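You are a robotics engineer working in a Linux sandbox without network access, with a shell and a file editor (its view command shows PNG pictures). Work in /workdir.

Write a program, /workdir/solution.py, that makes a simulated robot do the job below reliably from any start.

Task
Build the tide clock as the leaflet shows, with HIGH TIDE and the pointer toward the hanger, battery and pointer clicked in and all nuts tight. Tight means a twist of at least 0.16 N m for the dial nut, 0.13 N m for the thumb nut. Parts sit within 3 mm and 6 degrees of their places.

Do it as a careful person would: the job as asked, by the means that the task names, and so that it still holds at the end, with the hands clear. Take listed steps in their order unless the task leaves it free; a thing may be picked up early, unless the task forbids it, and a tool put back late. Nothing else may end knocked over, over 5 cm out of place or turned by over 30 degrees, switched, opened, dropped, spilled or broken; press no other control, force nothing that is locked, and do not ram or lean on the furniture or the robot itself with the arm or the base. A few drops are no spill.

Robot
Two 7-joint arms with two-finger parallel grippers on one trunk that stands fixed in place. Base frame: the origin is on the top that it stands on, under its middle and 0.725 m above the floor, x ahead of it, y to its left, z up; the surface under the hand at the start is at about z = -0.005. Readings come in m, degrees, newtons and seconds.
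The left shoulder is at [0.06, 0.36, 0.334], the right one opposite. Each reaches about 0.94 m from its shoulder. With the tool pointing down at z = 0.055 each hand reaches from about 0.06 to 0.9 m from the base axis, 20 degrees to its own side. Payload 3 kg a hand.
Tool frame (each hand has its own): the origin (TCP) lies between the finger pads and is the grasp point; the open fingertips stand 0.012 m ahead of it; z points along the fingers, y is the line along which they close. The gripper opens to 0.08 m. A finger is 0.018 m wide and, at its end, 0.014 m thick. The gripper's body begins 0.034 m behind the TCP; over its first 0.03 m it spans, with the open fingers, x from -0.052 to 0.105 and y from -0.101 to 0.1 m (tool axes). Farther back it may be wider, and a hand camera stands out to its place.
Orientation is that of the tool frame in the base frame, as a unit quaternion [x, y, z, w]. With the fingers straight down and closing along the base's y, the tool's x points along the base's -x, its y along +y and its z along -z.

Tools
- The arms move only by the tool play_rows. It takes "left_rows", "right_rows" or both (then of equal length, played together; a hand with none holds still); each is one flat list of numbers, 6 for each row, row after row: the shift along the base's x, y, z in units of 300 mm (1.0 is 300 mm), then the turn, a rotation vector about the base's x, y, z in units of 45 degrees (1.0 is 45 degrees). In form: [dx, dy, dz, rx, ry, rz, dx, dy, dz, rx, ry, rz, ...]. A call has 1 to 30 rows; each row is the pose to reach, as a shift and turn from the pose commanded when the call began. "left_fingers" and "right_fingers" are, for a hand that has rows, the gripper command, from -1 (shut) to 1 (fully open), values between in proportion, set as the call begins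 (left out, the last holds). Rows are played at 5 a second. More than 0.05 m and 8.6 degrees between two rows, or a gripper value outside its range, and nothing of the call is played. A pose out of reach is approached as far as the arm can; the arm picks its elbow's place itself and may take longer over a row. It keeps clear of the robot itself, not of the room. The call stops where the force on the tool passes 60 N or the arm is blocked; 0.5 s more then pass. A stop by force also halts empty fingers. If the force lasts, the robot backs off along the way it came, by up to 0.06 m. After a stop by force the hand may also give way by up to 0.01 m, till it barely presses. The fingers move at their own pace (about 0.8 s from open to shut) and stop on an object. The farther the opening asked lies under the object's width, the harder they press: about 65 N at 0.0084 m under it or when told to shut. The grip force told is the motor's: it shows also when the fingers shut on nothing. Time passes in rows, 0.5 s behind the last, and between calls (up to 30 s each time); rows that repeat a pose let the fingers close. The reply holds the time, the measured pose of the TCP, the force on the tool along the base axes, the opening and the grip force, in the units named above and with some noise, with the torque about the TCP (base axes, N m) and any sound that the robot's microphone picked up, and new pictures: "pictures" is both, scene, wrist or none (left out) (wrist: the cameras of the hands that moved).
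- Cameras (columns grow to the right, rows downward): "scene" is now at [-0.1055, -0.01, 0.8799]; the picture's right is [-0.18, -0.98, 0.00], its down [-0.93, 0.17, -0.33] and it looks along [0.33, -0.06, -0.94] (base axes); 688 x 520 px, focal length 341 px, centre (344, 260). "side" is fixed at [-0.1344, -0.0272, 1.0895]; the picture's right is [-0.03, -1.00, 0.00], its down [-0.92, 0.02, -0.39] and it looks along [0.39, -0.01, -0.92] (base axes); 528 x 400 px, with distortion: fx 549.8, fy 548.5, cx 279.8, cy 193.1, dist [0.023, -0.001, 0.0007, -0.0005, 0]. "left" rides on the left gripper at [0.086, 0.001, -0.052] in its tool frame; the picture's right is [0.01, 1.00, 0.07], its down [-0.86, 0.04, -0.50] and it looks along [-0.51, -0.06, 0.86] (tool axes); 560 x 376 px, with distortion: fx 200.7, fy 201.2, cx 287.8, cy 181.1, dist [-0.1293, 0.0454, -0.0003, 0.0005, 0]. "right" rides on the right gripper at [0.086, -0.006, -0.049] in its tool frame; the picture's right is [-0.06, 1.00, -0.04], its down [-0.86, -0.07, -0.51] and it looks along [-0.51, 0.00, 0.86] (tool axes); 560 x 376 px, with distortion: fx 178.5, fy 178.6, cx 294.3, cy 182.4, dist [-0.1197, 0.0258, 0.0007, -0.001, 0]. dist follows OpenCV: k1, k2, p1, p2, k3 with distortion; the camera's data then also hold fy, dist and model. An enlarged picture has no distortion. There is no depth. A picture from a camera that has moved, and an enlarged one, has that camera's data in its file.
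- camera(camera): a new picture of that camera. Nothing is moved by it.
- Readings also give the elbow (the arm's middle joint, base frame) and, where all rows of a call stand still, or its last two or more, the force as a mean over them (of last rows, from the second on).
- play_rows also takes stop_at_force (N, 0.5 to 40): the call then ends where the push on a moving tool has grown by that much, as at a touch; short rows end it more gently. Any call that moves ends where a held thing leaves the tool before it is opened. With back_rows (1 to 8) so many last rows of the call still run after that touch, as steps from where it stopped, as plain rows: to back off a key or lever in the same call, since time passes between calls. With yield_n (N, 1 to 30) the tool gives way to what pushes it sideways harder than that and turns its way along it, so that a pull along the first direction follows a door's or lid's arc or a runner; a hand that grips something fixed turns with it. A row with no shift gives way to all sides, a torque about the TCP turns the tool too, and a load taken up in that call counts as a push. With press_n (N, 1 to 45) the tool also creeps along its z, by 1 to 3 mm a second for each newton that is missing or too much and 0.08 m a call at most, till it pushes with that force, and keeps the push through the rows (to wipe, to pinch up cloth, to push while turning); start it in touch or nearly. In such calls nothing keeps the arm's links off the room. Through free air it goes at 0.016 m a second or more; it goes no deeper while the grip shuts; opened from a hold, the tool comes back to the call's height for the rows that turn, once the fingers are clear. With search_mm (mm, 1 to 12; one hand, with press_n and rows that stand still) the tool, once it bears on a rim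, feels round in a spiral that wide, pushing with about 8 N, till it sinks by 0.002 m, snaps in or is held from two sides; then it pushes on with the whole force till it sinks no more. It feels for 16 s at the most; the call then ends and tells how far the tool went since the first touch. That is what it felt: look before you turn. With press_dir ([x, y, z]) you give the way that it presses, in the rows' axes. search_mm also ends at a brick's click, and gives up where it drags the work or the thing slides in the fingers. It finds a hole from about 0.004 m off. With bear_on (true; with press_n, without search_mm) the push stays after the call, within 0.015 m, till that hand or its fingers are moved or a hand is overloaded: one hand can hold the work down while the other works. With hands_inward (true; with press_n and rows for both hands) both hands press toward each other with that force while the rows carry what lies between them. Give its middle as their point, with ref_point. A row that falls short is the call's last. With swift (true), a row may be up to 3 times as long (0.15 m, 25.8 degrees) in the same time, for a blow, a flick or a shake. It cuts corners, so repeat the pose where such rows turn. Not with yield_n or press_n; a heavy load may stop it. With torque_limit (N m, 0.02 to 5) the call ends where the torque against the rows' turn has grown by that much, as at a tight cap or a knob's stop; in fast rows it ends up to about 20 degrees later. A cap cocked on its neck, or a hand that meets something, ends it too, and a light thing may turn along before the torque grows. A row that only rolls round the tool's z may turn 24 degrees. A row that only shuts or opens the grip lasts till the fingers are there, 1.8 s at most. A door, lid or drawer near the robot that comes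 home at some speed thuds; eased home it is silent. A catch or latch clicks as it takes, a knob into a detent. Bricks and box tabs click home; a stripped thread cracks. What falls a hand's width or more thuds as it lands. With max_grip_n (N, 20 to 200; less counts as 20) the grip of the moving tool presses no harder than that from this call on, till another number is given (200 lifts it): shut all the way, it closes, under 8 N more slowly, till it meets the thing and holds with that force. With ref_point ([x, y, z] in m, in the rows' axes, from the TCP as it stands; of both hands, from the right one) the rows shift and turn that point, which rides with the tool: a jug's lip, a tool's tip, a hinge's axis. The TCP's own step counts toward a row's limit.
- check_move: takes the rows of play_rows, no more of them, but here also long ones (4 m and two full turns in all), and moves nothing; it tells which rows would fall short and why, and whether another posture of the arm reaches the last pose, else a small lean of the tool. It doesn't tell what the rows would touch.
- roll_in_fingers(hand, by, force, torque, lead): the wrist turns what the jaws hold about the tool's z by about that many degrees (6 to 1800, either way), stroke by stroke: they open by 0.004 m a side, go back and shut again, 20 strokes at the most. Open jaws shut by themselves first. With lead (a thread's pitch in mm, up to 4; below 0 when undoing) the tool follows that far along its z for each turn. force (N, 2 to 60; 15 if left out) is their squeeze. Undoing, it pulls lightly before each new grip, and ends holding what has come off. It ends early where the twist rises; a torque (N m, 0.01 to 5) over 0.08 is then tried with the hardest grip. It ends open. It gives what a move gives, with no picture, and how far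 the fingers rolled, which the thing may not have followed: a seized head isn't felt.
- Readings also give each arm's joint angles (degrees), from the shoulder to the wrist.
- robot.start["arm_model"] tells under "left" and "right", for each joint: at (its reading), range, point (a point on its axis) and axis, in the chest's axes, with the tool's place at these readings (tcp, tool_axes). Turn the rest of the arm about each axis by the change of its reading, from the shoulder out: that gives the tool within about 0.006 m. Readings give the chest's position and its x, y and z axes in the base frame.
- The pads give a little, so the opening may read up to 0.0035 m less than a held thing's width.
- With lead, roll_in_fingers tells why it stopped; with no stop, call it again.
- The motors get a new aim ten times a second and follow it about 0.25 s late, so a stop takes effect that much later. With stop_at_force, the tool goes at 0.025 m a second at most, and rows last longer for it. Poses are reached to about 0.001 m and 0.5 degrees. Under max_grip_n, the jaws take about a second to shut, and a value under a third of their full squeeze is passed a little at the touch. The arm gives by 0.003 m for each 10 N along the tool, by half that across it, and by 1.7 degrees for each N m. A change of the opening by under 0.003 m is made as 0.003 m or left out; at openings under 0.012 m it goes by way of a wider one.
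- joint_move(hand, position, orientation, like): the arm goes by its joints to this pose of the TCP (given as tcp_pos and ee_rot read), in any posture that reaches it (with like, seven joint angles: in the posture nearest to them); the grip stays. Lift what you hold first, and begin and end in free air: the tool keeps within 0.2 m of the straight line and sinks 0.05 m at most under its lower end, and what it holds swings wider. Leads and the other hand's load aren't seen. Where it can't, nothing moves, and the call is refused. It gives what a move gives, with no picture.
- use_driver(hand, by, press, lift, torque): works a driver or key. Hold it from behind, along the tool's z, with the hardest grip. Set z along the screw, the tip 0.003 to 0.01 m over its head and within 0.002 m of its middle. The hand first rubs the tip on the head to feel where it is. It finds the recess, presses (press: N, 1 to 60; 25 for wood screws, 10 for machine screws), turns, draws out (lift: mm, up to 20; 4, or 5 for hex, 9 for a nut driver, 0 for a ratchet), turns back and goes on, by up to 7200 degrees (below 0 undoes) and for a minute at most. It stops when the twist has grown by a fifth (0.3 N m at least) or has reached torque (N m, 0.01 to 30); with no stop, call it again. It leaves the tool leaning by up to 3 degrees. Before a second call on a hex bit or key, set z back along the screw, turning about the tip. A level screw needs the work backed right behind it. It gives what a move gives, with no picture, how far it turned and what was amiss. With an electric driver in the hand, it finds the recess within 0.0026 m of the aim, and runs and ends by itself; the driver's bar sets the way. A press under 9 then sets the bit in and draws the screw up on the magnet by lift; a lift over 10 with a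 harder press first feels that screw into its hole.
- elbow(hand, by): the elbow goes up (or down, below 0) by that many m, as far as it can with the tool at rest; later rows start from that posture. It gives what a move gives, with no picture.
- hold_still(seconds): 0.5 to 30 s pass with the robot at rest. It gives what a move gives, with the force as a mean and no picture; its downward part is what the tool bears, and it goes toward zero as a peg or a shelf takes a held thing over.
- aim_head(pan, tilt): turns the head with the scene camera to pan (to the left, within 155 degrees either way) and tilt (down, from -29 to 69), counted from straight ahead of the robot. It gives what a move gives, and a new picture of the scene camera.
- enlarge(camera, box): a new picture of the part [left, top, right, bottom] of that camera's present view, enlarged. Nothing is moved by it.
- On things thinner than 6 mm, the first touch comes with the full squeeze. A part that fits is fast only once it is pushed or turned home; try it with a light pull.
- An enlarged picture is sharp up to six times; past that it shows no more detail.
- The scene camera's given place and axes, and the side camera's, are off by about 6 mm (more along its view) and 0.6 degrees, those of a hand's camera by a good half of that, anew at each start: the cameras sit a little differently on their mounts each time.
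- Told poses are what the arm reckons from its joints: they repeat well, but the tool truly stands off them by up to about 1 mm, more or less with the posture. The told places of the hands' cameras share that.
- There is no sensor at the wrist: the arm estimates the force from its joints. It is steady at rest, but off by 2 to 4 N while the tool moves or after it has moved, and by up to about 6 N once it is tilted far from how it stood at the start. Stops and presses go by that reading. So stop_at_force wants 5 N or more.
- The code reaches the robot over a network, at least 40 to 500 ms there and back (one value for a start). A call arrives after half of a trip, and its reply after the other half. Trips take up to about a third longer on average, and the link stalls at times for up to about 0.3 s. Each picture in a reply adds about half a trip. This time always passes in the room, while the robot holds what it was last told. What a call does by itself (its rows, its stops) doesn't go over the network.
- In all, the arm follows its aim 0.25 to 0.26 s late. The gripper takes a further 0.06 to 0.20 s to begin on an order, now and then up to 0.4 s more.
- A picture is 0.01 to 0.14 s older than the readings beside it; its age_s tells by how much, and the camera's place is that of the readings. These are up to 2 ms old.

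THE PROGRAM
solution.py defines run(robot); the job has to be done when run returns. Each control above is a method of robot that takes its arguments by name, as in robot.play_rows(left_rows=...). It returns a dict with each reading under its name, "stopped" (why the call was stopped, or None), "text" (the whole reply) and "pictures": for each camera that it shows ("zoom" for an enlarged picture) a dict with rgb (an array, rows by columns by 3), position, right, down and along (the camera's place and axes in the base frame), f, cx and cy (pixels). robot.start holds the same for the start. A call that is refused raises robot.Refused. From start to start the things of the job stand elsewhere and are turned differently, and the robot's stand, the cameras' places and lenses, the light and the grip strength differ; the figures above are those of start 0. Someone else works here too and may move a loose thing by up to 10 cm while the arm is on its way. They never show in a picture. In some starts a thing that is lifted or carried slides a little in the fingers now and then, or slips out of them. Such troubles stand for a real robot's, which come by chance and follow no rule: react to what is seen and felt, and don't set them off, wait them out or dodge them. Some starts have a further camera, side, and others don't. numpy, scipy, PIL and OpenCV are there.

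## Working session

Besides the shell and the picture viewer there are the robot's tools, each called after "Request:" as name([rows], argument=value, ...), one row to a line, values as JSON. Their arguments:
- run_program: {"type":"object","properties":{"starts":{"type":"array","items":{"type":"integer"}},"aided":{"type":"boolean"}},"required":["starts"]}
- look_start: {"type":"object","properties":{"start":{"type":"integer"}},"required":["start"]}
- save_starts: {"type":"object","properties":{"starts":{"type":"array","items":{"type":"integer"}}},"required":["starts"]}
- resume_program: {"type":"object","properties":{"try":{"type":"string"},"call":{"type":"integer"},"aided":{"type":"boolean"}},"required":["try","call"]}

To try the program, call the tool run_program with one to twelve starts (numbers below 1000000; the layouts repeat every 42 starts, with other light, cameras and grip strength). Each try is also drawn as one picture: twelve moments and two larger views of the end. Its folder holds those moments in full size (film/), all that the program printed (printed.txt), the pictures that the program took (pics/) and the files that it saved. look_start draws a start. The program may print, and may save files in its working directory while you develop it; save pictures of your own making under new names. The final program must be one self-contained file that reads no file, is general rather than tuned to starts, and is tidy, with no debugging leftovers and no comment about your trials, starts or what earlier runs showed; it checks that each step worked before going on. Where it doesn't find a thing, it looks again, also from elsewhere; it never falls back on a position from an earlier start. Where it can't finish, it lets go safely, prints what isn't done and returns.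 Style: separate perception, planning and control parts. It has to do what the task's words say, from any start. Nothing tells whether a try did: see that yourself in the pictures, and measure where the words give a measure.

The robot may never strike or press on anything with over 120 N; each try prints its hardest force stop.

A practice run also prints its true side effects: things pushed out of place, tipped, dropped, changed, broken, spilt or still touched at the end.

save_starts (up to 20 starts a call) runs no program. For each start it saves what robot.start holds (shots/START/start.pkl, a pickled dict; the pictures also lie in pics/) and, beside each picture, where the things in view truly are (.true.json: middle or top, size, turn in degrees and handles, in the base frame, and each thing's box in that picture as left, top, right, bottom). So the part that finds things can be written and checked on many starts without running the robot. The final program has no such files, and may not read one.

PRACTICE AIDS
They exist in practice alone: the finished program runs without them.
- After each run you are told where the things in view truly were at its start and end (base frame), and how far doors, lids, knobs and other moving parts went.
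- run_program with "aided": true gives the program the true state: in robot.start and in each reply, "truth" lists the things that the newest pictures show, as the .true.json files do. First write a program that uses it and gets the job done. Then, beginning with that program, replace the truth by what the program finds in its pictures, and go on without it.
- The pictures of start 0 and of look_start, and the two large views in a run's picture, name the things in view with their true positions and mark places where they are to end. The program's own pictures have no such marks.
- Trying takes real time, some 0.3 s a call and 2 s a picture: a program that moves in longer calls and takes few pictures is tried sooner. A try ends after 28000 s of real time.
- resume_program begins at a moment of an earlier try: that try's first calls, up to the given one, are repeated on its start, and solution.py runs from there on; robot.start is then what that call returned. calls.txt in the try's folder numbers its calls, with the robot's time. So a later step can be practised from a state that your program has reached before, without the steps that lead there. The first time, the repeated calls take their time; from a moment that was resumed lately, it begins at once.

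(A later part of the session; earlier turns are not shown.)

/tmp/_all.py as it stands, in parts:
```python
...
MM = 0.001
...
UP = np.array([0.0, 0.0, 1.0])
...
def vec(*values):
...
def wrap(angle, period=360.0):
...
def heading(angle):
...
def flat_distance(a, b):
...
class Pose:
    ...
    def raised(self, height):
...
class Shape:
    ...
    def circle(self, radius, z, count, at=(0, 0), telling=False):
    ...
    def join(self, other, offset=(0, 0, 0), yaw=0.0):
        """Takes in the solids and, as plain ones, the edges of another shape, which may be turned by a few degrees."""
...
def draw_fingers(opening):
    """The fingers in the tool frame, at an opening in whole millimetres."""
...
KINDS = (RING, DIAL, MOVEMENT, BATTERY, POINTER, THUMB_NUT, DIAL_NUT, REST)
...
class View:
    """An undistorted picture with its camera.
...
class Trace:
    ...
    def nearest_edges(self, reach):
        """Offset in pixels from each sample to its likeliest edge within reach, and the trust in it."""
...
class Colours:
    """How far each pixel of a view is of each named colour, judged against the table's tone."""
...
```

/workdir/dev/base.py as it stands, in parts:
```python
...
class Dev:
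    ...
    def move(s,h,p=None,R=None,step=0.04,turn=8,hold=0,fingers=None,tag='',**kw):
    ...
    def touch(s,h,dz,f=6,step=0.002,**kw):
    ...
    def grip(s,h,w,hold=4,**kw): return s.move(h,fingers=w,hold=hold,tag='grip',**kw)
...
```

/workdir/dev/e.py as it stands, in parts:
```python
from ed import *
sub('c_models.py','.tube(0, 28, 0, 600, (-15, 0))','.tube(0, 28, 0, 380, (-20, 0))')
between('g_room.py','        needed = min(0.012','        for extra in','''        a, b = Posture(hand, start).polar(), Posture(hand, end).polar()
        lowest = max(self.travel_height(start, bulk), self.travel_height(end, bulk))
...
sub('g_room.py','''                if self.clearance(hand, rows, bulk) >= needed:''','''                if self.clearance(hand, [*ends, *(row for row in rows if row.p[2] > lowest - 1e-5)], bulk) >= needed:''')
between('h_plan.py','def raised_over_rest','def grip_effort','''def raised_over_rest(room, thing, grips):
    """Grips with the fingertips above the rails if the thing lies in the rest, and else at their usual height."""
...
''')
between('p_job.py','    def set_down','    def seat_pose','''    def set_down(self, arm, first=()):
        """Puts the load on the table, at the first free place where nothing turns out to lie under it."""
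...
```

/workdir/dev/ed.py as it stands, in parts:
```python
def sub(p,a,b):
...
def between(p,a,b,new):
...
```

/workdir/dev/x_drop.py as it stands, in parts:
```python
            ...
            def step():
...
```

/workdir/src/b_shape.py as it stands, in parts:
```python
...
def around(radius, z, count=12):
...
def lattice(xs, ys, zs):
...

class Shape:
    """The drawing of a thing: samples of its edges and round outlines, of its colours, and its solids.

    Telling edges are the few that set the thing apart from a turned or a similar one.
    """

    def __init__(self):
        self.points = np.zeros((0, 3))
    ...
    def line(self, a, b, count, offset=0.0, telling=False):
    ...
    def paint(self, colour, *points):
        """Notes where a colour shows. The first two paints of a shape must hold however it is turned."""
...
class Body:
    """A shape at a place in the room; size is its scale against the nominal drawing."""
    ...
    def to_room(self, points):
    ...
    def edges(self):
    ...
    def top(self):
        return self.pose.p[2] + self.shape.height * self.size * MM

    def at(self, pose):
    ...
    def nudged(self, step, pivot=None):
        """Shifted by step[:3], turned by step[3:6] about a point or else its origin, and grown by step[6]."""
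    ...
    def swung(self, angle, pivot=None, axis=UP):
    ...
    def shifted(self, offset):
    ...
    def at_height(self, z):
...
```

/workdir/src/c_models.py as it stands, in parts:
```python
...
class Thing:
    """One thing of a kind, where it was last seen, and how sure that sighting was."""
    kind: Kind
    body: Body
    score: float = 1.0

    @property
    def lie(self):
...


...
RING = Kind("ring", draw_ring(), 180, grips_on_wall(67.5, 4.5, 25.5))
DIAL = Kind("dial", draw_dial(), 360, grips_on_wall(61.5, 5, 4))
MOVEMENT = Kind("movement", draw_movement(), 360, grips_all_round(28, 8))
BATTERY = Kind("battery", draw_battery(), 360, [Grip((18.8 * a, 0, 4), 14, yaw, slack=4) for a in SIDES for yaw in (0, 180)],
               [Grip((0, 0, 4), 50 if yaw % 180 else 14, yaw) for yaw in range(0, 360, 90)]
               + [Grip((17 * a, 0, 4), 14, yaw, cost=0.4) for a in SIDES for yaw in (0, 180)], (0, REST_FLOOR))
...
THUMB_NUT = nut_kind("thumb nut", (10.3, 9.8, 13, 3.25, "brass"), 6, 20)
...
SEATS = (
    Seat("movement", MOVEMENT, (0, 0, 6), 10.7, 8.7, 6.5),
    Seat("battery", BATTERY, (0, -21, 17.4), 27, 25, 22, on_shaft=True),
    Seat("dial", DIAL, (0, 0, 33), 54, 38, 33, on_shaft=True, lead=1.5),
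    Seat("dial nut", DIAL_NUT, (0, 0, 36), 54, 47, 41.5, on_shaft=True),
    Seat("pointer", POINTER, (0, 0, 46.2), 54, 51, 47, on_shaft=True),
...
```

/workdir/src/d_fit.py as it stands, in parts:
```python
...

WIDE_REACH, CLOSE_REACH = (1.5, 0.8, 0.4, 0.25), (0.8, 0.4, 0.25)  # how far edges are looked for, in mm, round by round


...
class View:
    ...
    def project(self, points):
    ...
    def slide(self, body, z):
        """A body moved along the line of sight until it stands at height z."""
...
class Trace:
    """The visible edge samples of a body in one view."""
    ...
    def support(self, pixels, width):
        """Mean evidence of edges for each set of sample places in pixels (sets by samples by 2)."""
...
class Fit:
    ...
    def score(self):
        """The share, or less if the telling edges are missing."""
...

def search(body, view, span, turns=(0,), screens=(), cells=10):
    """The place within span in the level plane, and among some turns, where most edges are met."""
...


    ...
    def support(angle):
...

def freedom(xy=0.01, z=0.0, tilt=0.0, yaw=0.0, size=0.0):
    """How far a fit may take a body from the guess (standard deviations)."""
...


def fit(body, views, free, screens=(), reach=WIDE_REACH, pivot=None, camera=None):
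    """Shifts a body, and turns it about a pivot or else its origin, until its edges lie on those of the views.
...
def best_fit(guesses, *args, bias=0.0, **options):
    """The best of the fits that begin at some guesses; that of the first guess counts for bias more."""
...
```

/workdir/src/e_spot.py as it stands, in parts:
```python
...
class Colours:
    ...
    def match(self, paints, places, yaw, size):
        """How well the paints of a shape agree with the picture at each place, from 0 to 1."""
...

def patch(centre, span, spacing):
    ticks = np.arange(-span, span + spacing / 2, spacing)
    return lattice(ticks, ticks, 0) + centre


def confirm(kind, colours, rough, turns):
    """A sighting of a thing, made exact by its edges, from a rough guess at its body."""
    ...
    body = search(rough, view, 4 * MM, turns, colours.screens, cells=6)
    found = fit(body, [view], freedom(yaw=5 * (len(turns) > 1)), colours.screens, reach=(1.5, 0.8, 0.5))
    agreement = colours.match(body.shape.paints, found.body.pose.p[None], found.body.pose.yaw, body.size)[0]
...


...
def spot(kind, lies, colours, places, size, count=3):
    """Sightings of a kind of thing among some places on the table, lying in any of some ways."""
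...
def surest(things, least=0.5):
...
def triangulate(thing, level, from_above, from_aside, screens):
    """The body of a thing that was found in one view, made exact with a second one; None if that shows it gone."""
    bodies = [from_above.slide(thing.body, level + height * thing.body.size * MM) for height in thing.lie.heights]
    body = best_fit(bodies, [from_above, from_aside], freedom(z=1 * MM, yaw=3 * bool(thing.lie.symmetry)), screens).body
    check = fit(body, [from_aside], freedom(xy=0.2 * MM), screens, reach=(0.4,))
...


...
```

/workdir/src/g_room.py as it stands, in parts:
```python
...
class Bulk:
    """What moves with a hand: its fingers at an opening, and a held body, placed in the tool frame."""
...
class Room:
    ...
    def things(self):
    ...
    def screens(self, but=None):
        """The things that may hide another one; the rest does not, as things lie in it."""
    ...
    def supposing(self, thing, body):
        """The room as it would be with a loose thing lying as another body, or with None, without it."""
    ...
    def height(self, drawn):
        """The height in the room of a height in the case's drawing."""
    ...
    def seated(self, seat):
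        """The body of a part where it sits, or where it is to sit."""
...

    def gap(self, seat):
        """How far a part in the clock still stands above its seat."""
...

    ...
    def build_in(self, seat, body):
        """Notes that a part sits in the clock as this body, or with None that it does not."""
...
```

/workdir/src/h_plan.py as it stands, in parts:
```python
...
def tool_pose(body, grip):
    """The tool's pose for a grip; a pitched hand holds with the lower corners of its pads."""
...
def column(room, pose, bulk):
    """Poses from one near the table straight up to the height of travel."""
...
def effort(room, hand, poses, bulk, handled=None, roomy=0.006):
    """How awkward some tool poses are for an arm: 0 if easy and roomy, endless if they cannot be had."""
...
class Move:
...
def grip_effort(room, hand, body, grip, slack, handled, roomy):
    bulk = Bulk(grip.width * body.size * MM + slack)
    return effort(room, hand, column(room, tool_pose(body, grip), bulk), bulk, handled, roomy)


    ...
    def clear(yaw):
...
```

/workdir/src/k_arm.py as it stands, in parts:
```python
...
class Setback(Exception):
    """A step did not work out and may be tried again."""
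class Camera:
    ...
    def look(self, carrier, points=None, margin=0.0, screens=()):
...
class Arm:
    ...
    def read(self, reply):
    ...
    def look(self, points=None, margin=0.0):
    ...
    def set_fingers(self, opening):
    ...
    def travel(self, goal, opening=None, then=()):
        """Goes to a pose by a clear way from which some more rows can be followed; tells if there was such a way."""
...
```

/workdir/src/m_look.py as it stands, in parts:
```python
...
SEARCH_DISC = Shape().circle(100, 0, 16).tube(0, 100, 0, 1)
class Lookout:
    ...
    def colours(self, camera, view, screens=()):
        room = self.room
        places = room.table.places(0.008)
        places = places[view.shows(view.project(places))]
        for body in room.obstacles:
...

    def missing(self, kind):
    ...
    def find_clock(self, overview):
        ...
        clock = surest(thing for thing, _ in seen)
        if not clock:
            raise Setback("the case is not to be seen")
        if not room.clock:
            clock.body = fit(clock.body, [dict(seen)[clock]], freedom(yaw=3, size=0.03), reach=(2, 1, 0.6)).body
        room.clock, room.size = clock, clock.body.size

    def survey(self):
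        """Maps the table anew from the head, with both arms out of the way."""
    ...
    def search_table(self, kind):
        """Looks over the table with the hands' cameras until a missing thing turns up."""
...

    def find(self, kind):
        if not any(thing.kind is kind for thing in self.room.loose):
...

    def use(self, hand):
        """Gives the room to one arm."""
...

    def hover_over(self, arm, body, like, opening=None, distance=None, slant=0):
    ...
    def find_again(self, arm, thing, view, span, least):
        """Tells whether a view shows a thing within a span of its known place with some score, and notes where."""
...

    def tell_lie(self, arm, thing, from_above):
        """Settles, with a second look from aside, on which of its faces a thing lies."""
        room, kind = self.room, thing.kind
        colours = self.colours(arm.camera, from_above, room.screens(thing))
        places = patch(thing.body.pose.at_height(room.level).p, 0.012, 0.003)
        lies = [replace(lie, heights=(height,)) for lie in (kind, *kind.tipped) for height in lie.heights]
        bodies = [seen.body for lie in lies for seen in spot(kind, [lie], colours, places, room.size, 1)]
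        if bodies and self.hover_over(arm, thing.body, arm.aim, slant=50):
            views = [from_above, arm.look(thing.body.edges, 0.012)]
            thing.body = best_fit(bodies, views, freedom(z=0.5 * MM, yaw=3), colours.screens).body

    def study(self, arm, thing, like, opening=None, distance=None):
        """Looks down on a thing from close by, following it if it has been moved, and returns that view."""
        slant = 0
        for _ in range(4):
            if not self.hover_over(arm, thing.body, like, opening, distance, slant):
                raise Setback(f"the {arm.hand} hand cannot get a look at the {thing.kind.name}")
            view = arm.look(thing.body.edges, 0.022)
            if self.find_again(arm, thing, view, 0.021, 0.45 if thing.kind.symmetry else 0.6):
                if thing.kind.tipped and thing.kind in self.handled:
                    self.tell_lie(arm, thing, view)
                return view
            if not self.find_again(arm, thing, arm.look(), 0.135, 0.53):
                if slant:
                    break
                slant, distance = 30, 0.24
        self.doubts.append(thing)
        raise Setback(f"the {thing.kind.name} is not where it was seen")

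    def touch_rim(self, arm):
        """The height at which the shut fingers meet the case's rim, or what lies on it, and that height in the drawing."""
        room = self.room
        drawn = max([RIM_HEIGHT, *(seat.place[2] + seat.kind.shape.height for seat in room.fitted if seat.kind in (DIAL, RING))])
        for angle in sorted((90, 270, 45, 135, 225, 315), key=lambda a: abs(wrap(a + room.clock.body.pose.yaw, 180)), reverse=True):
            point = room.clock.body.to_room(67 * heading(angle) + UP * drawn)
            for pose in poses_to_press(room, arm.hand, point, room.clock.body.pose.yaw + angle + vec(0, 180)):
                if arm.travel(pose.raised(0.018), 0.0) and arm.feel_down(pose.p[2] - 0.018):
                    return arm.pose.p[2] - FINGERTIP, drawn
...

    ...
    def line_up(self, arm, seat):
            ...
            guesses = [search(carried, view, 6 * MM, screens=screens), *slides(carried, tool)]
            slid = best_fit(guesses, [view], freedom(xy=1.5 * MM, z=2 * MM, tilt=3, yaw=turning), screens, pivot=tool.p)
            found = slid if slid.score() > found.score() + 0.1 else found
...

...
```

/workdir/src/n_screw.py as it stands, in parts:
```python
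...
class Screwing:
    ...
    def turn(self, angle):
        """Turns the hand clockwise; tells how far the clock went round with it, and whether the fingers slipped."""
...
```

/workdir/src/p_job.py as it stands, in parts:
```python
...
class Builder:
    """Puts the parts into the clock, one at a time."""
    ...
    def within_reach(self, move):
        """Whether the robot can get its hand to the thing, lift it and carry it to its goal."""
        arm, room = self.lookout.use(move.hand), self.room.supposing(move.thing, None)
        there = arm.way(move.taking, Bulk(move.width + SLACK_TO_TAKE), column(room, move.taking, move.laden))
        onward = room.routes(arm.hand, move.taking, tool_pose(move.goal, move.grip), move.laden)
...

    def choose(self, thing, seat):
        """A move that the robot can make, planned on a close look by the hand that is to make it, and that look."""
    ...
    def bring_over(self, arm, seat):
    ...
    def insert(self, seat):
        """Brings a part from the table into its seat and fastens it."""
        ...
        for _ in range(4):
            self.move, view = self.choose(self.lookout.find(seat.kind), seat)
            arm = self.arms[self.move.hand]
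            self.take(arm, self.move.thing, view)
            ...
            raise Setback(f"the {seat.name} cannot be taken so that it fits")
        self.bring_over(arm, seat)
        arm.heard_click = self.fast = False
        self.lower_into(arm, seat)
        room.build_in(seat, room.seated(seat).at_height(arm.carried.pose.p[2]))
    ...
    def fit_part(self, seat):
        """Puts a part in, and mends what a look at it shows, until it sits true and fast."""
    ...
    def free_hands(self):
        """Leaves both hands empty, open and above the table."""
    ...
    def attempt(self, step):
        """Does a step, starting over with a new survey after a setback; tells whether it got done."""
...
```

```bash
cd /workdir && cat > src/f_perch.py <<'E'
# ======================================================================================
# Perception: finding a part that has fallen onto other things
# ======================================================================================

LEANS = np.vstack([np.zeros(3), *(around(8 * k, 0, 6 * k) for k in range(1, 5))])


class Ground:
    """A map of how high the table and the things on it stand."""

    def __init__(self, level, bodies):
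        heights = np.full((1000, 1000), level, np.float32)
        chunks = [body.to_room(chunk) for body in bodies for chunk in body.shape.chunks]
        for corners in sorted(chunks, key=lambda corners: corners[:, 2].max()):
            cv2.fillConvexPoly(heights, cv2.convexHull(self.cells(corners)), corners[:, 2].max())
        self.heights = cv2.dilate(heights, np.ones((2, 2), np.uint8))

    @staticmethod
    def cells(points):
        return np.clip((points[..., :2] + 1) * 500, 0, 999).astype(np.int32)

    def bear(self, sole, places):
        """Some places, each at the height where the points of a sole round it first touch."""
        cells = self.cells(places[:, None] + sole)
        return np.c_[places[:, :2], (self.heights[cells[..., 1], cells[..., 0]] - sole[:, 2]).max(axis=1)]


def sole_of(shape, size):
    """Points all over the underside of a shape, in metres."""
    points = lattice(np.arange(-80, 81, 4), np.arange(-80, 81, 4), (1, 12))
    return (points[shape.distance(points, 1) < 0] - UP) * size * MM


def perches(lie, places, ground, size):
    """The orientations in which a thing may come to rest at some places, each with the points where it then stands."""
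    sole = sole_of(lie.shape, size)
    leans = lattice(0, range(-32, 33, 8), 0) if lie is BATTERY else LEANS
    for yaw in [0] if lie in (DIAL, RING) else np.arange(0, max(lie.symmetry, 1), 10):
        turns = [turn((0, 0, yaw)) @ turn(lean) for lean in leans]
        points = np.array([ground.bear(sole @ R.T, places) for R in turns])
        stable = points[..., 2] < points[..., 2].min(axis=0) + 0.05 * lie.shape.radius * MM
        yield from ((R, at[low]) for R, at, low in zip(turns, points, stable) if low.any())


def spun(body, colours):
    """A body turned about its own axis to where its colours and its edges agree best with a picture."""
    paints = [paint for paint in body.shape.paints if "table" not in paint[0]]

    def agreement(turned):
        tilted = [(colour, points @ turned.pose.R.T) for colour, points in paints]
        return colours.match(tilted, body.pose.p[None], 0, body.size)[0] * support(turned, colours.view)[0]

    return max((body.swung(angle, axis=body.pose.R[:, 2]) for angle in range(0, 360, 2)), key=agreement)


def spot_perched(kind, colours, from_aside, ground, near, span):
    """The best sighting, in two views, of a thing that lies anyhow within a span of where a body of it would be."""
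    size, views = near.size, [colours.view, from_aside]
    blur = np.clip(kind.shape.radius / 20, 1.5, 3) * MM
    places = patch(near.pose.p, span, 1.3 * blur)
    likeness = colours.match(kind.shape.paints[:1], ground.bear(sole_of(kind.shape, size), places), 0, size)
    places = places[likeness >= 0.65 * likeness.max()]
    trials = []
    for lie in (kind, *kind.tipped) if likeness.max() > 0.35 else ():
        for R, points in perches(lie, places, ground, size):
            body = Body(lie.shape, Pose(points[len(points) // 2], R), size)
            evidence = sum(support(body, view, points - body.pose.p, blur) for view in views)
            trials.append((evidence.max(), body.at(Pose(points[evidence.argmax()], R))))
    guesses = [near, *(body for _, body in sorted(trials, key=lambda trial: -trial[0])[:20])]
    free = freedom(z=5 * MM, tilt=5, yaw=5 * bool(kind.symmetry))
    found = best_fit(guesses, views, free, reach=(1.5 * blur / MM, 1.5, 0.8, 0.5))
    if kind.symmetry:
        found = fit(spun(found.body, colours), views, free, reach=(1.5, 0.8, 0.5))
    return Thing(kind, found.body, found.score(), perched=True)


E
python - <<'E'
import sys; sys.path.insert(0,'dev')
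from ed import *
between('d_fit.py','def search(body','def freedom(','''def support(body, view, shifts=np.zeros((1, 3)), blur=0.8 * MM, screens=()):
    """The evidence in a view for the edges of a body, give or take a blur, after each of some shifts."""
    trace = Trace(body, view, screens)
    if len(trace.index) < 8:
        return np.zeros(len(shifts))
    return trace.support(view.project(body.to_room(trace.drawn) + shifts[:, None]), max(1.5, blur * trace.density.mean()))


def search(body, view, span, turns=(0,), screens=(), cells=10):
    """The place within span in the level plane, and among some turns, where most edges are met."""
    shifts = patch(np.zeros(3), span, span / cells)
    best, found = 0.0, body
    for turned in map(body.swung, turns):
        evidence = support(turned, view, shifts, 0.8 * span / cells, screens)
        if evidence.max() > best:
            best, found = evidence.max(), turned.shifted(shifts[evidence.argmax()])
    return found


def likeliest_turn(body, pivot, angles, view, screens):
    """The turn of a body about an upright line at which most edges are met."""
    return max(angles, key=lambda angle: support(body.swung(angle, pivot), view, screens=screens)[0])


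''')
sub('e_spot.py','''def patch(centre, span, spacing):
    ticks = np.arange(-span, span + spacing / 2, spacing)
    return lattice(ticks, ticks, 0) + centre


''','')
sub('b_shape.py','''class Shape:''','''def patch(centre, span, spacing):
    ticks = np.arange(-span, span + spacing / 2, spacing)
    return lattice(ticks, ticks, 0) + centre


class Shape:''')
sub('e_spot.py','''    bodies = [from_above.slide(thing.body, level + height * thing.body.size * MM) for height in thing.lie.heights]
''','''    heights = [thing.body.pose.p[2]] if thing.perched else level + vec(*thing.lie.heights) * thing.body.size * MM
    bodies = [from_above.slide(thing.body, z) for z in heights]
''')
sub('c_models.py','''    """One thing of a kind, where it was last seen, and how sure that sighting was."""
    kind: Kind
    body: Body
    score: float = 1.0
''','''    """One thing of a kind, where it was last seen, how sure that sighting was, and whether it lies on other things."""
    kind: Kind
    body: Body
    score: float = 1.0
    perched: bool = False
''')
sub('h_plan.py','''    bulk = Bulk(grip.width * body.size * MM + slack)
    return effort(room, hand, column(room, tool_pose(body, grip), bulk), bulk, handled, roomy)
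''','''    """How awkward it is to come straight down to a grip; for that the fingers must close along a nearly level line."""
    pose, bulk = tool_pose(body, grip), Bulk(grip.width * body.size * MM + slack)
    slope = abs(pose.R[2, 1])
    return 8 * slope + effort(room, hand, column(room, pose, bulk), bulk, handled, roomy) if slope < 0.2 else math.inf
''')
sub('b_shape.py','''        return self.pose.p[2] + self.shape.height * self.size * MM
''','''        return max(self.pose.p[2] + self.shape.height * self.size * MM, self.edges[:, 2].max())
''')
sub('g_room.py','''    def gap(self, seat):''','''    def is_seated(self, seat, body):
        """Whether a body has found its way into a seat."""
        wanted = self.seated(seat).pose
        askew = seat.kind.symmetry and abs(wrap(body.pose.yaw - wanted.yaw, seat.kind.symmetry)) > 18
        return (flat_distance(body.pose.p, wanted.p) < 2.5 * MM and body.pose.p[2] < self.height(seat.inside)
                and body.pose.tilt < 4 and not askew)

    def gap(self, seat):''')
sub('m_look.py','''        if not clock:
            raise Setback("the case is not to be seen")
        if not room.clock:
''','''        if not clock and self.handled:
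            clock = room.clock  # a lost part may be covering it; a hand looks at it again before anything is put in
        if not clock:
            raise Setback("the case is not to be seen")
        if not room.clock:
''')
between('m_look.py','    def find(self, kind):','    def use(self','''    def search_tops(self, seat):
        """Looks for a part that a hand has lost on the clock, and on the other large things."""
        room, kind = self.room, seat.kind
        span = 0.075 + 0.8 * kind.shape.radius * MM
        for host, arm in itertools.product(room.things, self.arms.values()):
            if host.body.radius < 0.055 or not arm.calibrated or not self.missing(kind):
                continue
            near = room.seated(seat).at_height(room.height(seat.landing))
            disc = Body(SEARCH_DISC, Pose(host.body.pose.p).raised(0.04), span / 0.1)
            views = [arm.look(disc.edges, 0.02) for slant in (0, 35) if self.hover_over(self.use(arm.hand), disc, arm.aim, slant=slant)]
            if len(views) == 2:
                ground, colours = Ground(room.level, room.screens()), self.colours(arm.camera, views[0])
                thing = spot_perched(kind, colours, views[1], ground, near, host.body.pose.p, span)
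                room.loose += [thing] if thing.score > 0.5 else []

    def find(self, seat):
        """The loose thing that is to go into a seat."""
        def best():
            return surest((thing for thing in self.room.loose if thing.kind is seat.kind), 0)

        if seat.kind in self.handled:
            self.search_tops(seat)
        if not best():
            self.search_table(seat.kind)
        if not best():
            raise Setback(f"the {seat.name} is nowhere to be seen")
        return best()

''')
sub('f_perch.py','''ground, near, span):
    """The best sighting, in two views, of a thing that lies anyhow within a span of where a body of it would be."""
    size, views = near.size, [colours.view, from_aside]''','''ground, likely, place, span):
    """The best sighting, in two views, of a thing that lies as a likely body or else anyhow within a span of a place."""
    size, views = likely.size, [colours.view, from_aside]''')
sub('f_perch.py','patch(near.pose.p, span','patch(place, span')
sub('f_perch.py','guesses = [near,','bodies = [likely,')
sub('f_perch.py','best_fit(guesses,','best_fit(bodies,')
between('m_look.py','    def tell_lie(self','    def touch_rim','''    def tell_lie(self, arm, thing, from_above):
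        """Settles, with a second look from aside, on which face and on what a thing lies; tells whether it is there."""
        room, kind, place = self.room, thing.kind, thing.body.pose.at_height(self.room.level).p
        if not self.hover_over(arm, thing.body, arm.aim, slant=50):
            return False
        from_aside = arm.look(thing.body.edges, 0.016)
        colours, places = self.colours(arm.camera, from_above, room.screens(thing)), patch(place, 0.012, 0.003)
        lies = [replace(lie, heights=(height,)) for lie in (kind, *kind.tipped) for height in lie.heights]
        bodies = [seen.body for lie in lies for seen in spot(kind, [lie], colours, places, room.size, 1)]
        flat = best_fit(bodies or [thing.body], [from_above, from_aside], freedom(z=0.5 * MM, yaw=3), colours.screens, SIGHT_REACH)
        found = Thing(kind, flat.body, flat.score(), thing.perched and not bodies)
        if found.score < 0.7:
            ground, colours = Ground(room.level, room.screens(thing)), self.colours(arm.camera, from_above)
            perched = spot_perched(kind, colours, from_aside, ground, thing.body, place, 0.024)
            found = perched if perched.score > found.score + 0.1 else found
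        if found.score > 0.4:
            thing.body, thing.perched = found.body, found.perched
        return found.score > 0.5

    def study(self, arm, thing, like, opening=None, distance=None):
        """Looks down on a thing from close by, following it if it has been moved, and returns that view."""
        slant = 0
        for _ in range(4):
            if not self.hover_over(arm, thing.body, like, opening, distance, slant):
                raise Setback(f"the {arm.hand} hand cannot get a look at the {thing.kind.name}")
            view = arm.look(thing.body.edges, 0.022)
            there = not thing.perched and self.find_again(arm, thing, view, 0.021, 0.45 if thing.kind.symmetry else 0.6)
            if thing.kind in self.handled and self.tell_lie(arm, thing, view) or there:
                return view
            if not self.find_again(arm, thing, arm.look(), 0.135, 0.53):
                if slant:
                    break
                slant, distance = 30, 0.24
        self.doubts.append(thing)
        raise Setback(f"the {thing.kind.name} is not where it was seen")

''')
sub('d_fit.py','''WIDE_REACH, CLOSE_REACH = (1.5, 0.8, 0.4, 0.25), (0.8, 0.4, 0.25)  # how far edges are looked for, in mm, round by round
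''','''# How far edges are looked for, in mm, round by round.
SIGHT_REACH, WIDE_REACH, CLOSE_REACH = (1.5, 0.8, 0.5), (1.5, 0.8, 0.4, 0.25), (0.8, 0.4, 0.25)
''')
sub('e_spot.py','colours.screens, reach=(1.5, 0.8, 0.5))','colours.screens, SIGHT_REACH)')
sub('f_perch.py','reach=(1.5 * blur / MM, 1.5, 0.8, 0.5)','reach=(1.5 * blur / MM, *SIGHT_REACH)')
sub('f_perch.py','reach=(1.5, 0.8, 0.5)','reach=SIGHT_REACH')
sub('p_job.py','''            self.move, view = self.choose(self.lookout.find(seat.kind), seat)
''','''            thing = self.lookout.find(seat)
            if room.is_seated(seat, thing.body):
                room.loose.remove(thing)
                return room.build_in(seat, thing.body)
            self.move, view = self.choose(thing, seat)
''')
sub('p_job.py','''        room = self.room
        for _ in range(4):
            thing''','''        room, self.fast = self.room, False
        for _ in range(4):
            thing''')
sub('p_job.py','''        self.bring_over(arm, seat)
        arm.heard_click = self.fast = False
''','''        arm.heard_click = False
        self.bring_over(arm, seat)
''')
sub('p_job.py','''        arm, room = self.lookout.use(move.hand), self.room.supposing(move.thing, None)
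''','''        if move.thing.perched and not self.arms[move.hand].calibrated:
            return False
        arm, room = self.lookout.use(move.hand), self.room.supposing(move.thing, None)
''')
E
cat > dev/x_perch.py <<'E'
TRIES_PER_STEP=4
_drops={}; _rng=[None]; DROP=DROPSET
def _lower(self,arm,seat,_b=Builder.lower_into):
    if _rng[0] is None: _rng[0]=np.random.default_rng(int(abs(self.room.clock.body.pose.p[1])*1e6))
    rng=_rng[0]
    if _drops.get(seat,0)<DROP.get(seat.name,0):
        _drops[seat]=_drops.get(seat,0)+1
        for _ in range(30):
            r=rng.uniform(3,{DIAL:100,RING:110,MOVEMENT:60,BATTERY:30}.get(seat.kind,50))*MM
            off=r*heading(rng.uniform(0,360))
            if seat.kind is THUMB_NUT: off+=(self.room.clock.body.pose.p-arm.aim.p)*(1,1,0)
            pose=arm.aim.nudged(np.r_[off,0,0,rng.uniform(-25,25)])
            if effort(self.room,arm.hand,[pose],arm.bulk)<2 and arm.travel(pose): break
        arm.set_fingers(self.move.width+0.012); arm.load=None; self.tried.clear(); raise Setback('dropped %s %.0f'%(seat.name,r*1e3))
    return _b(self,arm,seat)
Builder.lower_into=_lower
def _attempt(self,step):
    n=0; again=False
    while n<TRIES_PER_STEP:
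        try:
            if again: self.free_hands(); self.lookout.survey()
            step(); return True
        except (Setback,self.robot.Refused) as e:
            print(f'Setback: {e}'[:90]); again=True; n+='dropped' not in str(e)
    return False
Builder.attempt=_attempt
def _sp(kind,colours,aside,ground,likely,place,span,_f=spot_perched):
    import pickle,time; t0=time.time(); t=_f(kind,colours,aside,ground,likely,place,span)
    pk=lambda v:dict(rgb=v.rgb,p=v.pose.p,R=v.pose.R,f=v.focal,c=v.centre,fing=[(b.pose.p,b.pose.R) for b in v.screens])
    tr=[x for x in TR[max(TR)] if kind.name in x['name'] and ('nut' in x['name'])==('nut' in kind.name)]
    pickle.dump(dict(kind=kind.name,views=[pk(colours.view),pk(aside)],maps=colours.maps,hidden=colours.hidden,ground=ground.heights,likely=(likely.pose.p,likely.pose.R,likely.size),place=place,span=span,truth=tr),open('perch_%d.pkl'%N[0],'wb'))
    print('perch',kind.name,'span%.0f sc%.2f tilt%.0f'%(span*1e3,t.score,t.body.pose.tilt),err(t.body),'%.0fs'%(time.time()-t0)); return t
spot_perched=_sp
SEATS_DONE=STOPAT
def run(robot):
    B=Builder(robot)
    if B.attempt(B.begin):
        for seat in SEATS:
            if seat.name in SKIPSET: continue
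            if not B.attempt(lambda:B.fit_part(seat)): return print('FAILED',seat.name)
            if seat.name==SEATS_DONE: break
    print('ok')
E
sed 's/DROPSET/{"movement":1,"dial":2,"ring":2}/; s/STOPAT/"ring"/; s/SKIPSET/("battery","dial nut","pointer")/' dev/x_perch.py > /tmp/xp.py; python build.py /tmp/xp.py dev/x_log.py; python -c "import solution"; grep -n "lookout.find\|\.find(" dev/x_*.py | cut -c1-100
```

```text
dev/x_drop.py:8:            B.move,view=B.choose(B.lookout.find(seat.kind),seat); arm=B.arms[B.move.
dev/x_fetch.py:7:            thing=B.lookout.find(seat.kind)
dev/x_probe2.py:32:                    for k,x in enumerate(part): D.append((name,hand,x[1],pitch,ro
```

Request:
run_program(starts=[58,44,60,62], aided=true)

```text
start 58: the program ran to its end; ended at 1276 s after 905 calls; force stops 0; side effects: none; picture: runs/046_start58/film.png
truly, at the start (base frame, m): wooden clock case middle [0.383, 0.004, 0.028], turned 103.0 degrees; clock movement middle [0.093, 0.123, 0.018], turned 86.0 degrees; tide dial middle [0.366, 0.225, -0.001], turned 116.0 degrees; porthole ring middle [0.4, -0.257, 0.003], turned -4.0 degrees; clock battery middle [0.15, 0.144, 0.0], turned -73.0 degrees; dial nut middle [0.224, -0.124, -0.002], turned 108.0 degrees; clock pointer middle [0.285, -0.438, 0.0], turned 151.0 degrees; thumb nut middle [0.305, -0.174, 0.0], turned 65.0 degrees; thumb nut middle [0.439, -0.112, 0.0], turned -155.0 degrees; leaflet middle [0.632, 0.031, 0.133], turned -76.0 degrees
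truly, at the end (base frame, m): wooden clock case middle [0.382, 0.004, 0.028], turned 103.0 degrees; clock movement middle [0.408, 0.011, 0.024], turned 103.0 degrees; tide dial middle [0.404, 0.01, 0.034], turned 105.0 degrees; porthole ring middle [0.45, 0.038, 0.038], turned 102.0 degrees; clock battery middle [0.15, 0.144, 0.0], turned -73.0 degrees; dial nut middle [0.224, -0.124, -0.002], turned 108.0 degrees; clock pointer middle [0.285, -0.438, 0.0], turned 151.0 degrees; thumb nut middle [0.305, -0.174, 0.0], turned 65.0 degrees; thumb nut middle [0.439, -0.112, 0.0], turned -155.0 degrees
[60] Setback: dropped movement 18
[81] perch movement span109 sc0.72 tilt7 ERR[0.2 -2.7 6.1] y0.3 truetilt7 6s
[140] Setback: dropped dial 36
[166] perch dial span24 sc0.23 tilt23 ERR[6.7 -1.4 25.6] y5.7 truetilt18 1s
[172] Setback: the dial is no longer under the hand
[198] perch dial span24 sc0.87 tilt18 ERR[2.1 0.9 25.7] y0.1 truetilt18 1s
[215] Setback: dropped dial 96
[241] perch dial span24 sc0.84 tilt18 ERR[-1.2 1.6 25.4] y0.3 truetilt18 1s
[291] Setback: dropped ring 56
[313] perch ring span139 sc0.26 tilt8 ERR[-46.7 -26.9 34.8] y-84.0 truetilt25 1s
[451] Setback: the ring is nowhere to be seen
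[474] perch ring span139 sc0.30 tilt6 ERR[-45.2 -27.2 38.6] y-88.7 truetilt25 2s
[484] perch ring span139 sc0.36 tilt6 ERR[-45.7 -27.4 35.5] y-85.5 truetilt25 2s
[602] Setback: the ring is nowhere to be seen
[625] perch ring span139 sc0.30 tilt5 ERR[-45.2 -27.2 38.5] y89.8 truetilt25 2s
[635] perch ring span139 sc0.36 tilt6 ERR[-45.8 -26.6 35.1] y-83.3 truetilt25 2s
[754] Setback: the ring is nowhere to be seen
[777] perch ring span139 sc0.31 tilt6 ERR[-45.0 -27.5 37.7] y88.6 truetilt25 1s
[787] perch ring span139 sc0.33 tilt8 ERR[-46.0 -26.4 33.4] y-85.2 truetilt25 1s
[905] Setback: the ring is nowhere to be seen
[905] FAILED ring

start 44: the program ran to its end; ended at 899 s after 817 calls; force stops 0; side effects: none; picture: runs/046_start44/film.png
truly, at the start (base frame, m): wooden clock case middle [0.404, -0.071, 0.024], turned -134.0 degrees; clock movement middle [0.309, 0.097, 0.016], turned -59.0 degrees; tide dial middle [0.352, 0.239, -0.002], turned -94.0 degrees; porthole ring middle [0.431, -0.289, 0.001], turned 33.0 degrees; clock battery middle [0.165, 0.15, -0.001], turned -54.0 degrees; dial nut middle [0.309, -0.362, -0.004], turned -18.0 degrees; clock pointer middle [0.255, -0.187, -0.002], turned -139.0 degrees; thumb nut middle [0.249, 0.019, -0.002], turned -95.0 degrees; thumb nut middle [0.208, -0.102, -0.002], turned -155.0 degrees; leaflet middle [0.643, 0.037, 0.13], turned -82.0 degrees
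truly, at the end (base frame, m): wooden clock case middle [0.404, -0.071, 0.024], turned -134.0 degrees; clock movement middle [0.386, -0.054, 0.021], turned -134.0 degrees; tide dial middle [0.328, -0.015, 0.03], turned -128.0 degrees; porthole ring middle [0.431, -0.289, 0.001], turned 33.0 degrees; clock battery middle [0.165, 0.15, -0.001], turned -54.0 degrees; dial nut middle [0.309, -0.362, -0.004], turned -18.0 degrees; clock pointer middle [0.255, -0.187, -0.002], turned -139.0 degrees; thumb nut middle [0.249, 0.019, -0.002], turned -95.0 degrees; thumb nut middle [0.208, -0.102, -0.002], turned -155.0 degrees
[58] Setback: dropped movement 19
[77] perch movement span109 sc0.69 tilt21 ERR[-8.0 2.2 14.8] y-0.4 truetilt21 5s
[135] Setback: dropped dial 74
[157] perch dial span125 sc0.27 tilt29 ERR[-8.3 2.1 -2.8] y-39.1 1s
[163] perch dial span125 sc0.32 tilt4 ERR[53.6 -44.2 0.4] y-120.9 0s
[298] Setback: the dial is nowhere to be seen
[321] perch dial span125 sc0.29 tilt17 ERR[-0.7 2.0 0.2] y-2.8 1s
[333] perch dial span125 sc0.24 tilt27 ERR[-3.9 8.7 -0.4] y-32.0 1s
[344] perch dial span125 sc0.00 tilt0 ERR[60.1 -41.7 0.6] y-3.9 0s
[357] perch dial span125 sc0.31 tilt4 ERR[53.4 -44.1 0.4] y-121.0 0s
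[471] Setback: the dial is nowhere to be seen
[494] perch dial span125 sc0.33 tilt25 ERR[-4.6 -0.3 1.4] y-7.8 1s
[506] perch dial span125 sc0.21 tilt29 ERR[-6.0 8.3 -1.4] y-42.8 1s
[517] perch dial span125 sc0.00 tilt0 ERR[60.1 -41.7 0.6] y-3.9 0s
[530] perch dial span125 sc0.31 tilt3 ERR[53.4 -44.8 0.3] y-120.3 0s
[644] Setback: the dial is nowhere to be seen
[667] perch dial span125 sc0.22 tilt14 ERR[-1.2 1.8 -0.9] y-3.5 1s
[679] perch dial span125 sc0.22 tilt28 ERR[-6.1 8.3 -1.4] y-27.3 1s
[690] perch dial span125 sc0.00 tilt0 ERR[60.2 -41.7 0.6] y-3.9 0s
[703] perch dial span125 sc0.31 tilt4 ERR[53.8 -43.6 -0.6] y-36.6 0s
[817] Setback: the dial is nowhere to be seen
[817] FAILED dial

start 60: the program ran to its end; ended at 1169 s after 885 calls; force stops 0; side effects: none; picture: runs/046_start60/film.png
truly, at the start (base frame, m): wooden clock case middle [0.359, 0.01, 0.032], turned -77.0 degrees; clock movement middle [0.172, 0.147, 0.023], turned -57.0 degrees; tide dial middle [0.345, 0.228, 0.004], turned -166.0 degrees; porthole ring middle [0.405, -0.32, 0.008], turned 128.0 degrees; clock battery middle [0.191, -0.225, 0.005], turned -71.0 degrees; dial nut middle [0.22, -0.142, 0.002], turned 178.0 degrees; clock pointer middle [0.125, 0.221, 0.004], turned 156.0 degrees; thumb nut middle [0.332, -0.156, 0.004], turned -131.0 degrees; thumb nut middle [0.278, -0.175, 0.004], turned -112.0 degrees; leaflet middle [0.567, 0.087, 0.121], turned -77.0 degrees
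truly, at the end (base frame, m): wooden clock case middle [0.359, 0.01, 0.032], turned -77.0 degrees; clock movement middle [0.332, 0.004, 0.029], turned -77.0 degrees; tide dial middle [0.336, 0.005, 0.039], turned -74.0 degrees; porthole ring middle [0.351, -0.041, 0.038], turned 83.0 degrees; clock battery middle [0.191, -0.225, 0.005], turned -71.0 degrees; dial nut middle [0.22, -0.142, 0.002], turned 178.0 degrees; clock pointer middle [0.125, 0.221, 0.004], turned 156.0 degrees; thumb nut middle [0.332, -0.156, 0.004], turned -131.0 degrees; thumb nut middle [0.278, -0.175, 0.004], turned -112.0 degrees
[58] Setback: dropped movement 42
[79] perch movement span109 sc0.68 tilt8 ERR[2.6 -0.5 6.9] y0.1 truetilt8 9s
[138] Setback: dropped dial 45
[160] perch dial span125 sc0.87 tilt0 ERR[0.2 0.2 1.0] y0.7 1s
[169] perch dial span24 sc0.85 tilt0 ERR[0.3 -0.2 0.6] y0.5 1s
[186] Setback: dropped dial 15
[208] perch dial span125 sc0.79 tilt16 ERR[-1.0 -1.3 27.0] y0.2 truetilt17 1s
[265] Setback: dropped ring 62
[287] perch ring span139 sc0.31 tilt6 ERR[-13.4 42.5 47.0] y-27.2 truetilt22 1s
[429] Setback: the ring is nowhere to be seen
[453] perch ring span139 sc0.37 tilt9 ERR[-16.8 44.6 42.5] y36.0 truetilt22 2s
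[463] perch ring span139 sc0.32 tilt10 ERR[-16.9 46.2 44.0] y-25.3 truetilt22 1s
[582] Setback: the ring is nowhere to be seen
[605] perch ring span139 sc0.36 tilt9 ERR[-16.8 44.6 42.7] y38.1 truetilt22 1s
[615] perch ring span139 sc0.29 tilt8 ERR[-16.6 46.8 43.1] y-23.5 truetilt22 1s
[734] Setback: the ring is nowhere to be seen
[756] perch ring span139 sc0.36 tilt8 ERR[-16.7 44.3 42.1] y34.6 truetilt22 1s
[766] perch ring span139 sc0.31 tilt7 ERR[-18.8 45.6 45.0] y-21.2 truetilt22 1s
[885] Setback: the ring is nowhere to be seen
[885] FAILED ring

start 62: the program ran to its end; ended at 435 s after 301 calls; force stops 0; side effects: tc dial is still touched; picture: runs/046_start62/film.png
truly, at the start (base frame, m): wooden clock case middle [0.405, 0.0, 0.027], turned -146.0 degrees; clock movement middle [0.358, 0.199, 0.019], turned 44.0 degrees; tide dial middle [0.402, 0.307, 0.002], turned -106.0 degrees; porthole ring middle [0.36, -0.331, 0.005], turned 101.0 degrees; clock battery middle [0.267, 0.242, 0.009], turned -86.0 degrees; dial nut middle [0.369, -0.177, 0.0], turned -97.0 degrees; clock pointer middle [0.211, -0.095, 0.002], turned 37.0 degrees; thumb nut middle [0.272, -0.202, 0.002], turned 109.0 degrees; thumb nut middle [0.289, -0.134, 0.002], turned -89.0 degrees; leaflet middle [0.658, -0.042, 0.136], turned -87.0 degrees
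truly, at the end (base frame, m): wooden clock case middle [0.405, 0.0, 0.027], turned -146.0 degrees; clock movement middle [0.392, 0.019, 0.024], turned -146.0 degrees; tide dial middle [0.487, -0.056, 0.019], turned -133.0 degrees; porthole ring middle [0.36, -0.331, 0.005], turned 101.0 degrees; clock battery middle [0.267, 0.242, 0.009], turned -86.0 degrees; dial nut middle [0.368, -0.178, 0.0], turned -96.0 degrees; clock pointer middle [0.211, -0.095, 0.002], turned 37.0 degrees; thumb nut middle [0.272, -0.202, 0.002], turned 109.0 degrees; thumb nut middle [0.289, -0.134, 0.002], turned -89.0 degrees; leaflet middle [0.658, -0.042, 0.136], turned -87.0 degrees
[61] Setback: dropped movement 6
[80] perch movement span109 sc0.68 tilt1 ERR[0.8 -1.1 0.3] y0.1 8s
[137] Setback: dropped dial 29
[160] perch dial span24 sc0.85 tilt3 ERR[0.2 -0.3 4.8] y-0.4 truetilt3 1s
[177] Setback: dropped dial 48
[202] perch dial span24 sc0.32 tilt6 ERR[0.9 -1.4 8.4] y0.2 truetilt17 1s
[208] Setback: the dial is no longer under the hand
[233] perch dial span24 sc0.27 tilt8 ERR[-1.4 -3.6 8.0] y-0.7 truetilt17 1s
[239] Setback: the dial is no longer under the hand
[264] perch dial span24 sc0.36 tilt8 ERR[-0.9 -2.6 10.7] y0.2 truetilt17 1s
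[270] Setback: the dial is no longer under the hand
[295] perch dial span24 sc0.27 tilt8 ERR[-1.9 -3.3 7.2] y-0.2 truetilt17 1s
[301] Setback: the dial is no longer under the hand
[301] FAILED dial
```

```bash
cd /workdir && cat > dev/t30.py <<'E'
import sys,glob,pickle,time; sys.path.insert(0,'/workdir')
exec(''.join(open(f).read() for f in sorted(glob.glob('/workdir/src/*.py'))))
def load(f):
    d=pickle.load(open(f,'rb')); vs=[]
    for v in d['views']:
        R=v['R']; V=View(dict(rgb=v['rgb'],position=v['p'],right=R[:,0],down=R[:,1],along=R[:,2],f=v['f'],cx=v['c'][0]+.5,cy=v['c'][1]+.5),np.zeros(6),[Body(draw_fingers(20),Pose(*p)) for p in v['fing']]); vs.append(V)
    C=Colours.__new__(Colours); C.view=vs[0]; C.maps=d['maps']; C.hidden=d['hidden']; C.screens=[]
    g=Ground.__new__(Ground); g.heights=d['ground']; kind=[k for k in KINDS if k.name==d['kind']][0]
    p,R,s=d['likely']; return kind,C,vs[1],g,Body(kind.shape,Pose(p,R),s),d['place'],d['span'],d['truth']
def draw(v,b):
    im=v.rgb.copy(); t=Trace(b,v,[])
    if len(t.index):
        for p,q in zip(t.pixels,t.nearest_edges(.0005)[1]): cv2.circle(im,(int(p[0]),int(p[1])),1,(0,255,0) if q>.4 else (255,0,255),-1)
    return cv2.resize(im,(450,302))
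if __name__=='__main__':
    ims=[]
    for a in sys.argv[1:]:
        for f in sorted(glob.glob('/workdir/runs/%s/perch_%s.pkl'%tuple(a.split(':')))):
            kind,C,v2,g,likely,place,span,tr=load(f); t0=time.time()
            t=spot_perched(kind,C,v2,g,likely,place,span); b=t.body
            c=b.to_room((b.shape.points.min(0)+b.shape.points.max(0))/2)
            x=min(tr,key=lambda x:np.linalg.norm(x['centre']-c)) if tr else None
            print(f[14:],kind.name,'span%.0f sc%.2f tilt%.0f'%(span*1e3,t.score,b.pose.tilt),x and ('true%d'%x['tilt'],np.round((c-x['centre'])*1e3).tolist(),round(wrap(b.pose.yaw-x['yaw'],kind.symmetry or 1e-9)),'off%.0f'%(flat_distance(x['centre'],place)*1e3)),'%.0fs'%(time.time()-t0))
            m=cv2.resize((C.maps[kind.shape.paints[0][0]]*255).astype(np.uint8),(450,302))
            ims.append(np.hstack([draw(C.view,b),draw(v2,b),np.dstack([m]*3)]))
    cv2.imwrite('/tmp/m1.png',np.vstack(ims[:4])[...,::-1])
E
python dev/t30.py 046_start58:313 046_start44:157 046_start62:202 046_start58:166
```

```text
046_start58/perch_313.pkl ring span139 sc0.26 tilt8 ('true25', [-47.0, -28.0, -2.0], -84, 'off54') 1s
046_start44/perch_157.pkl dial span125 sc0.27 tilt29 ('true0', [-11.0, 2.0, -4.0], -39, 'off74') 1s
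046_start62/perch_202.pkl dial span24 sc0.31 tilt7 ('true17', [2.0, -2.0, -11.0], 0, 'off4') 1s
046_start58/perch_166.pkl dial span24 sc0.32 tilt22 ('true18', [4.0, -2.0, 0.0], 10, 'off1') 1s
```

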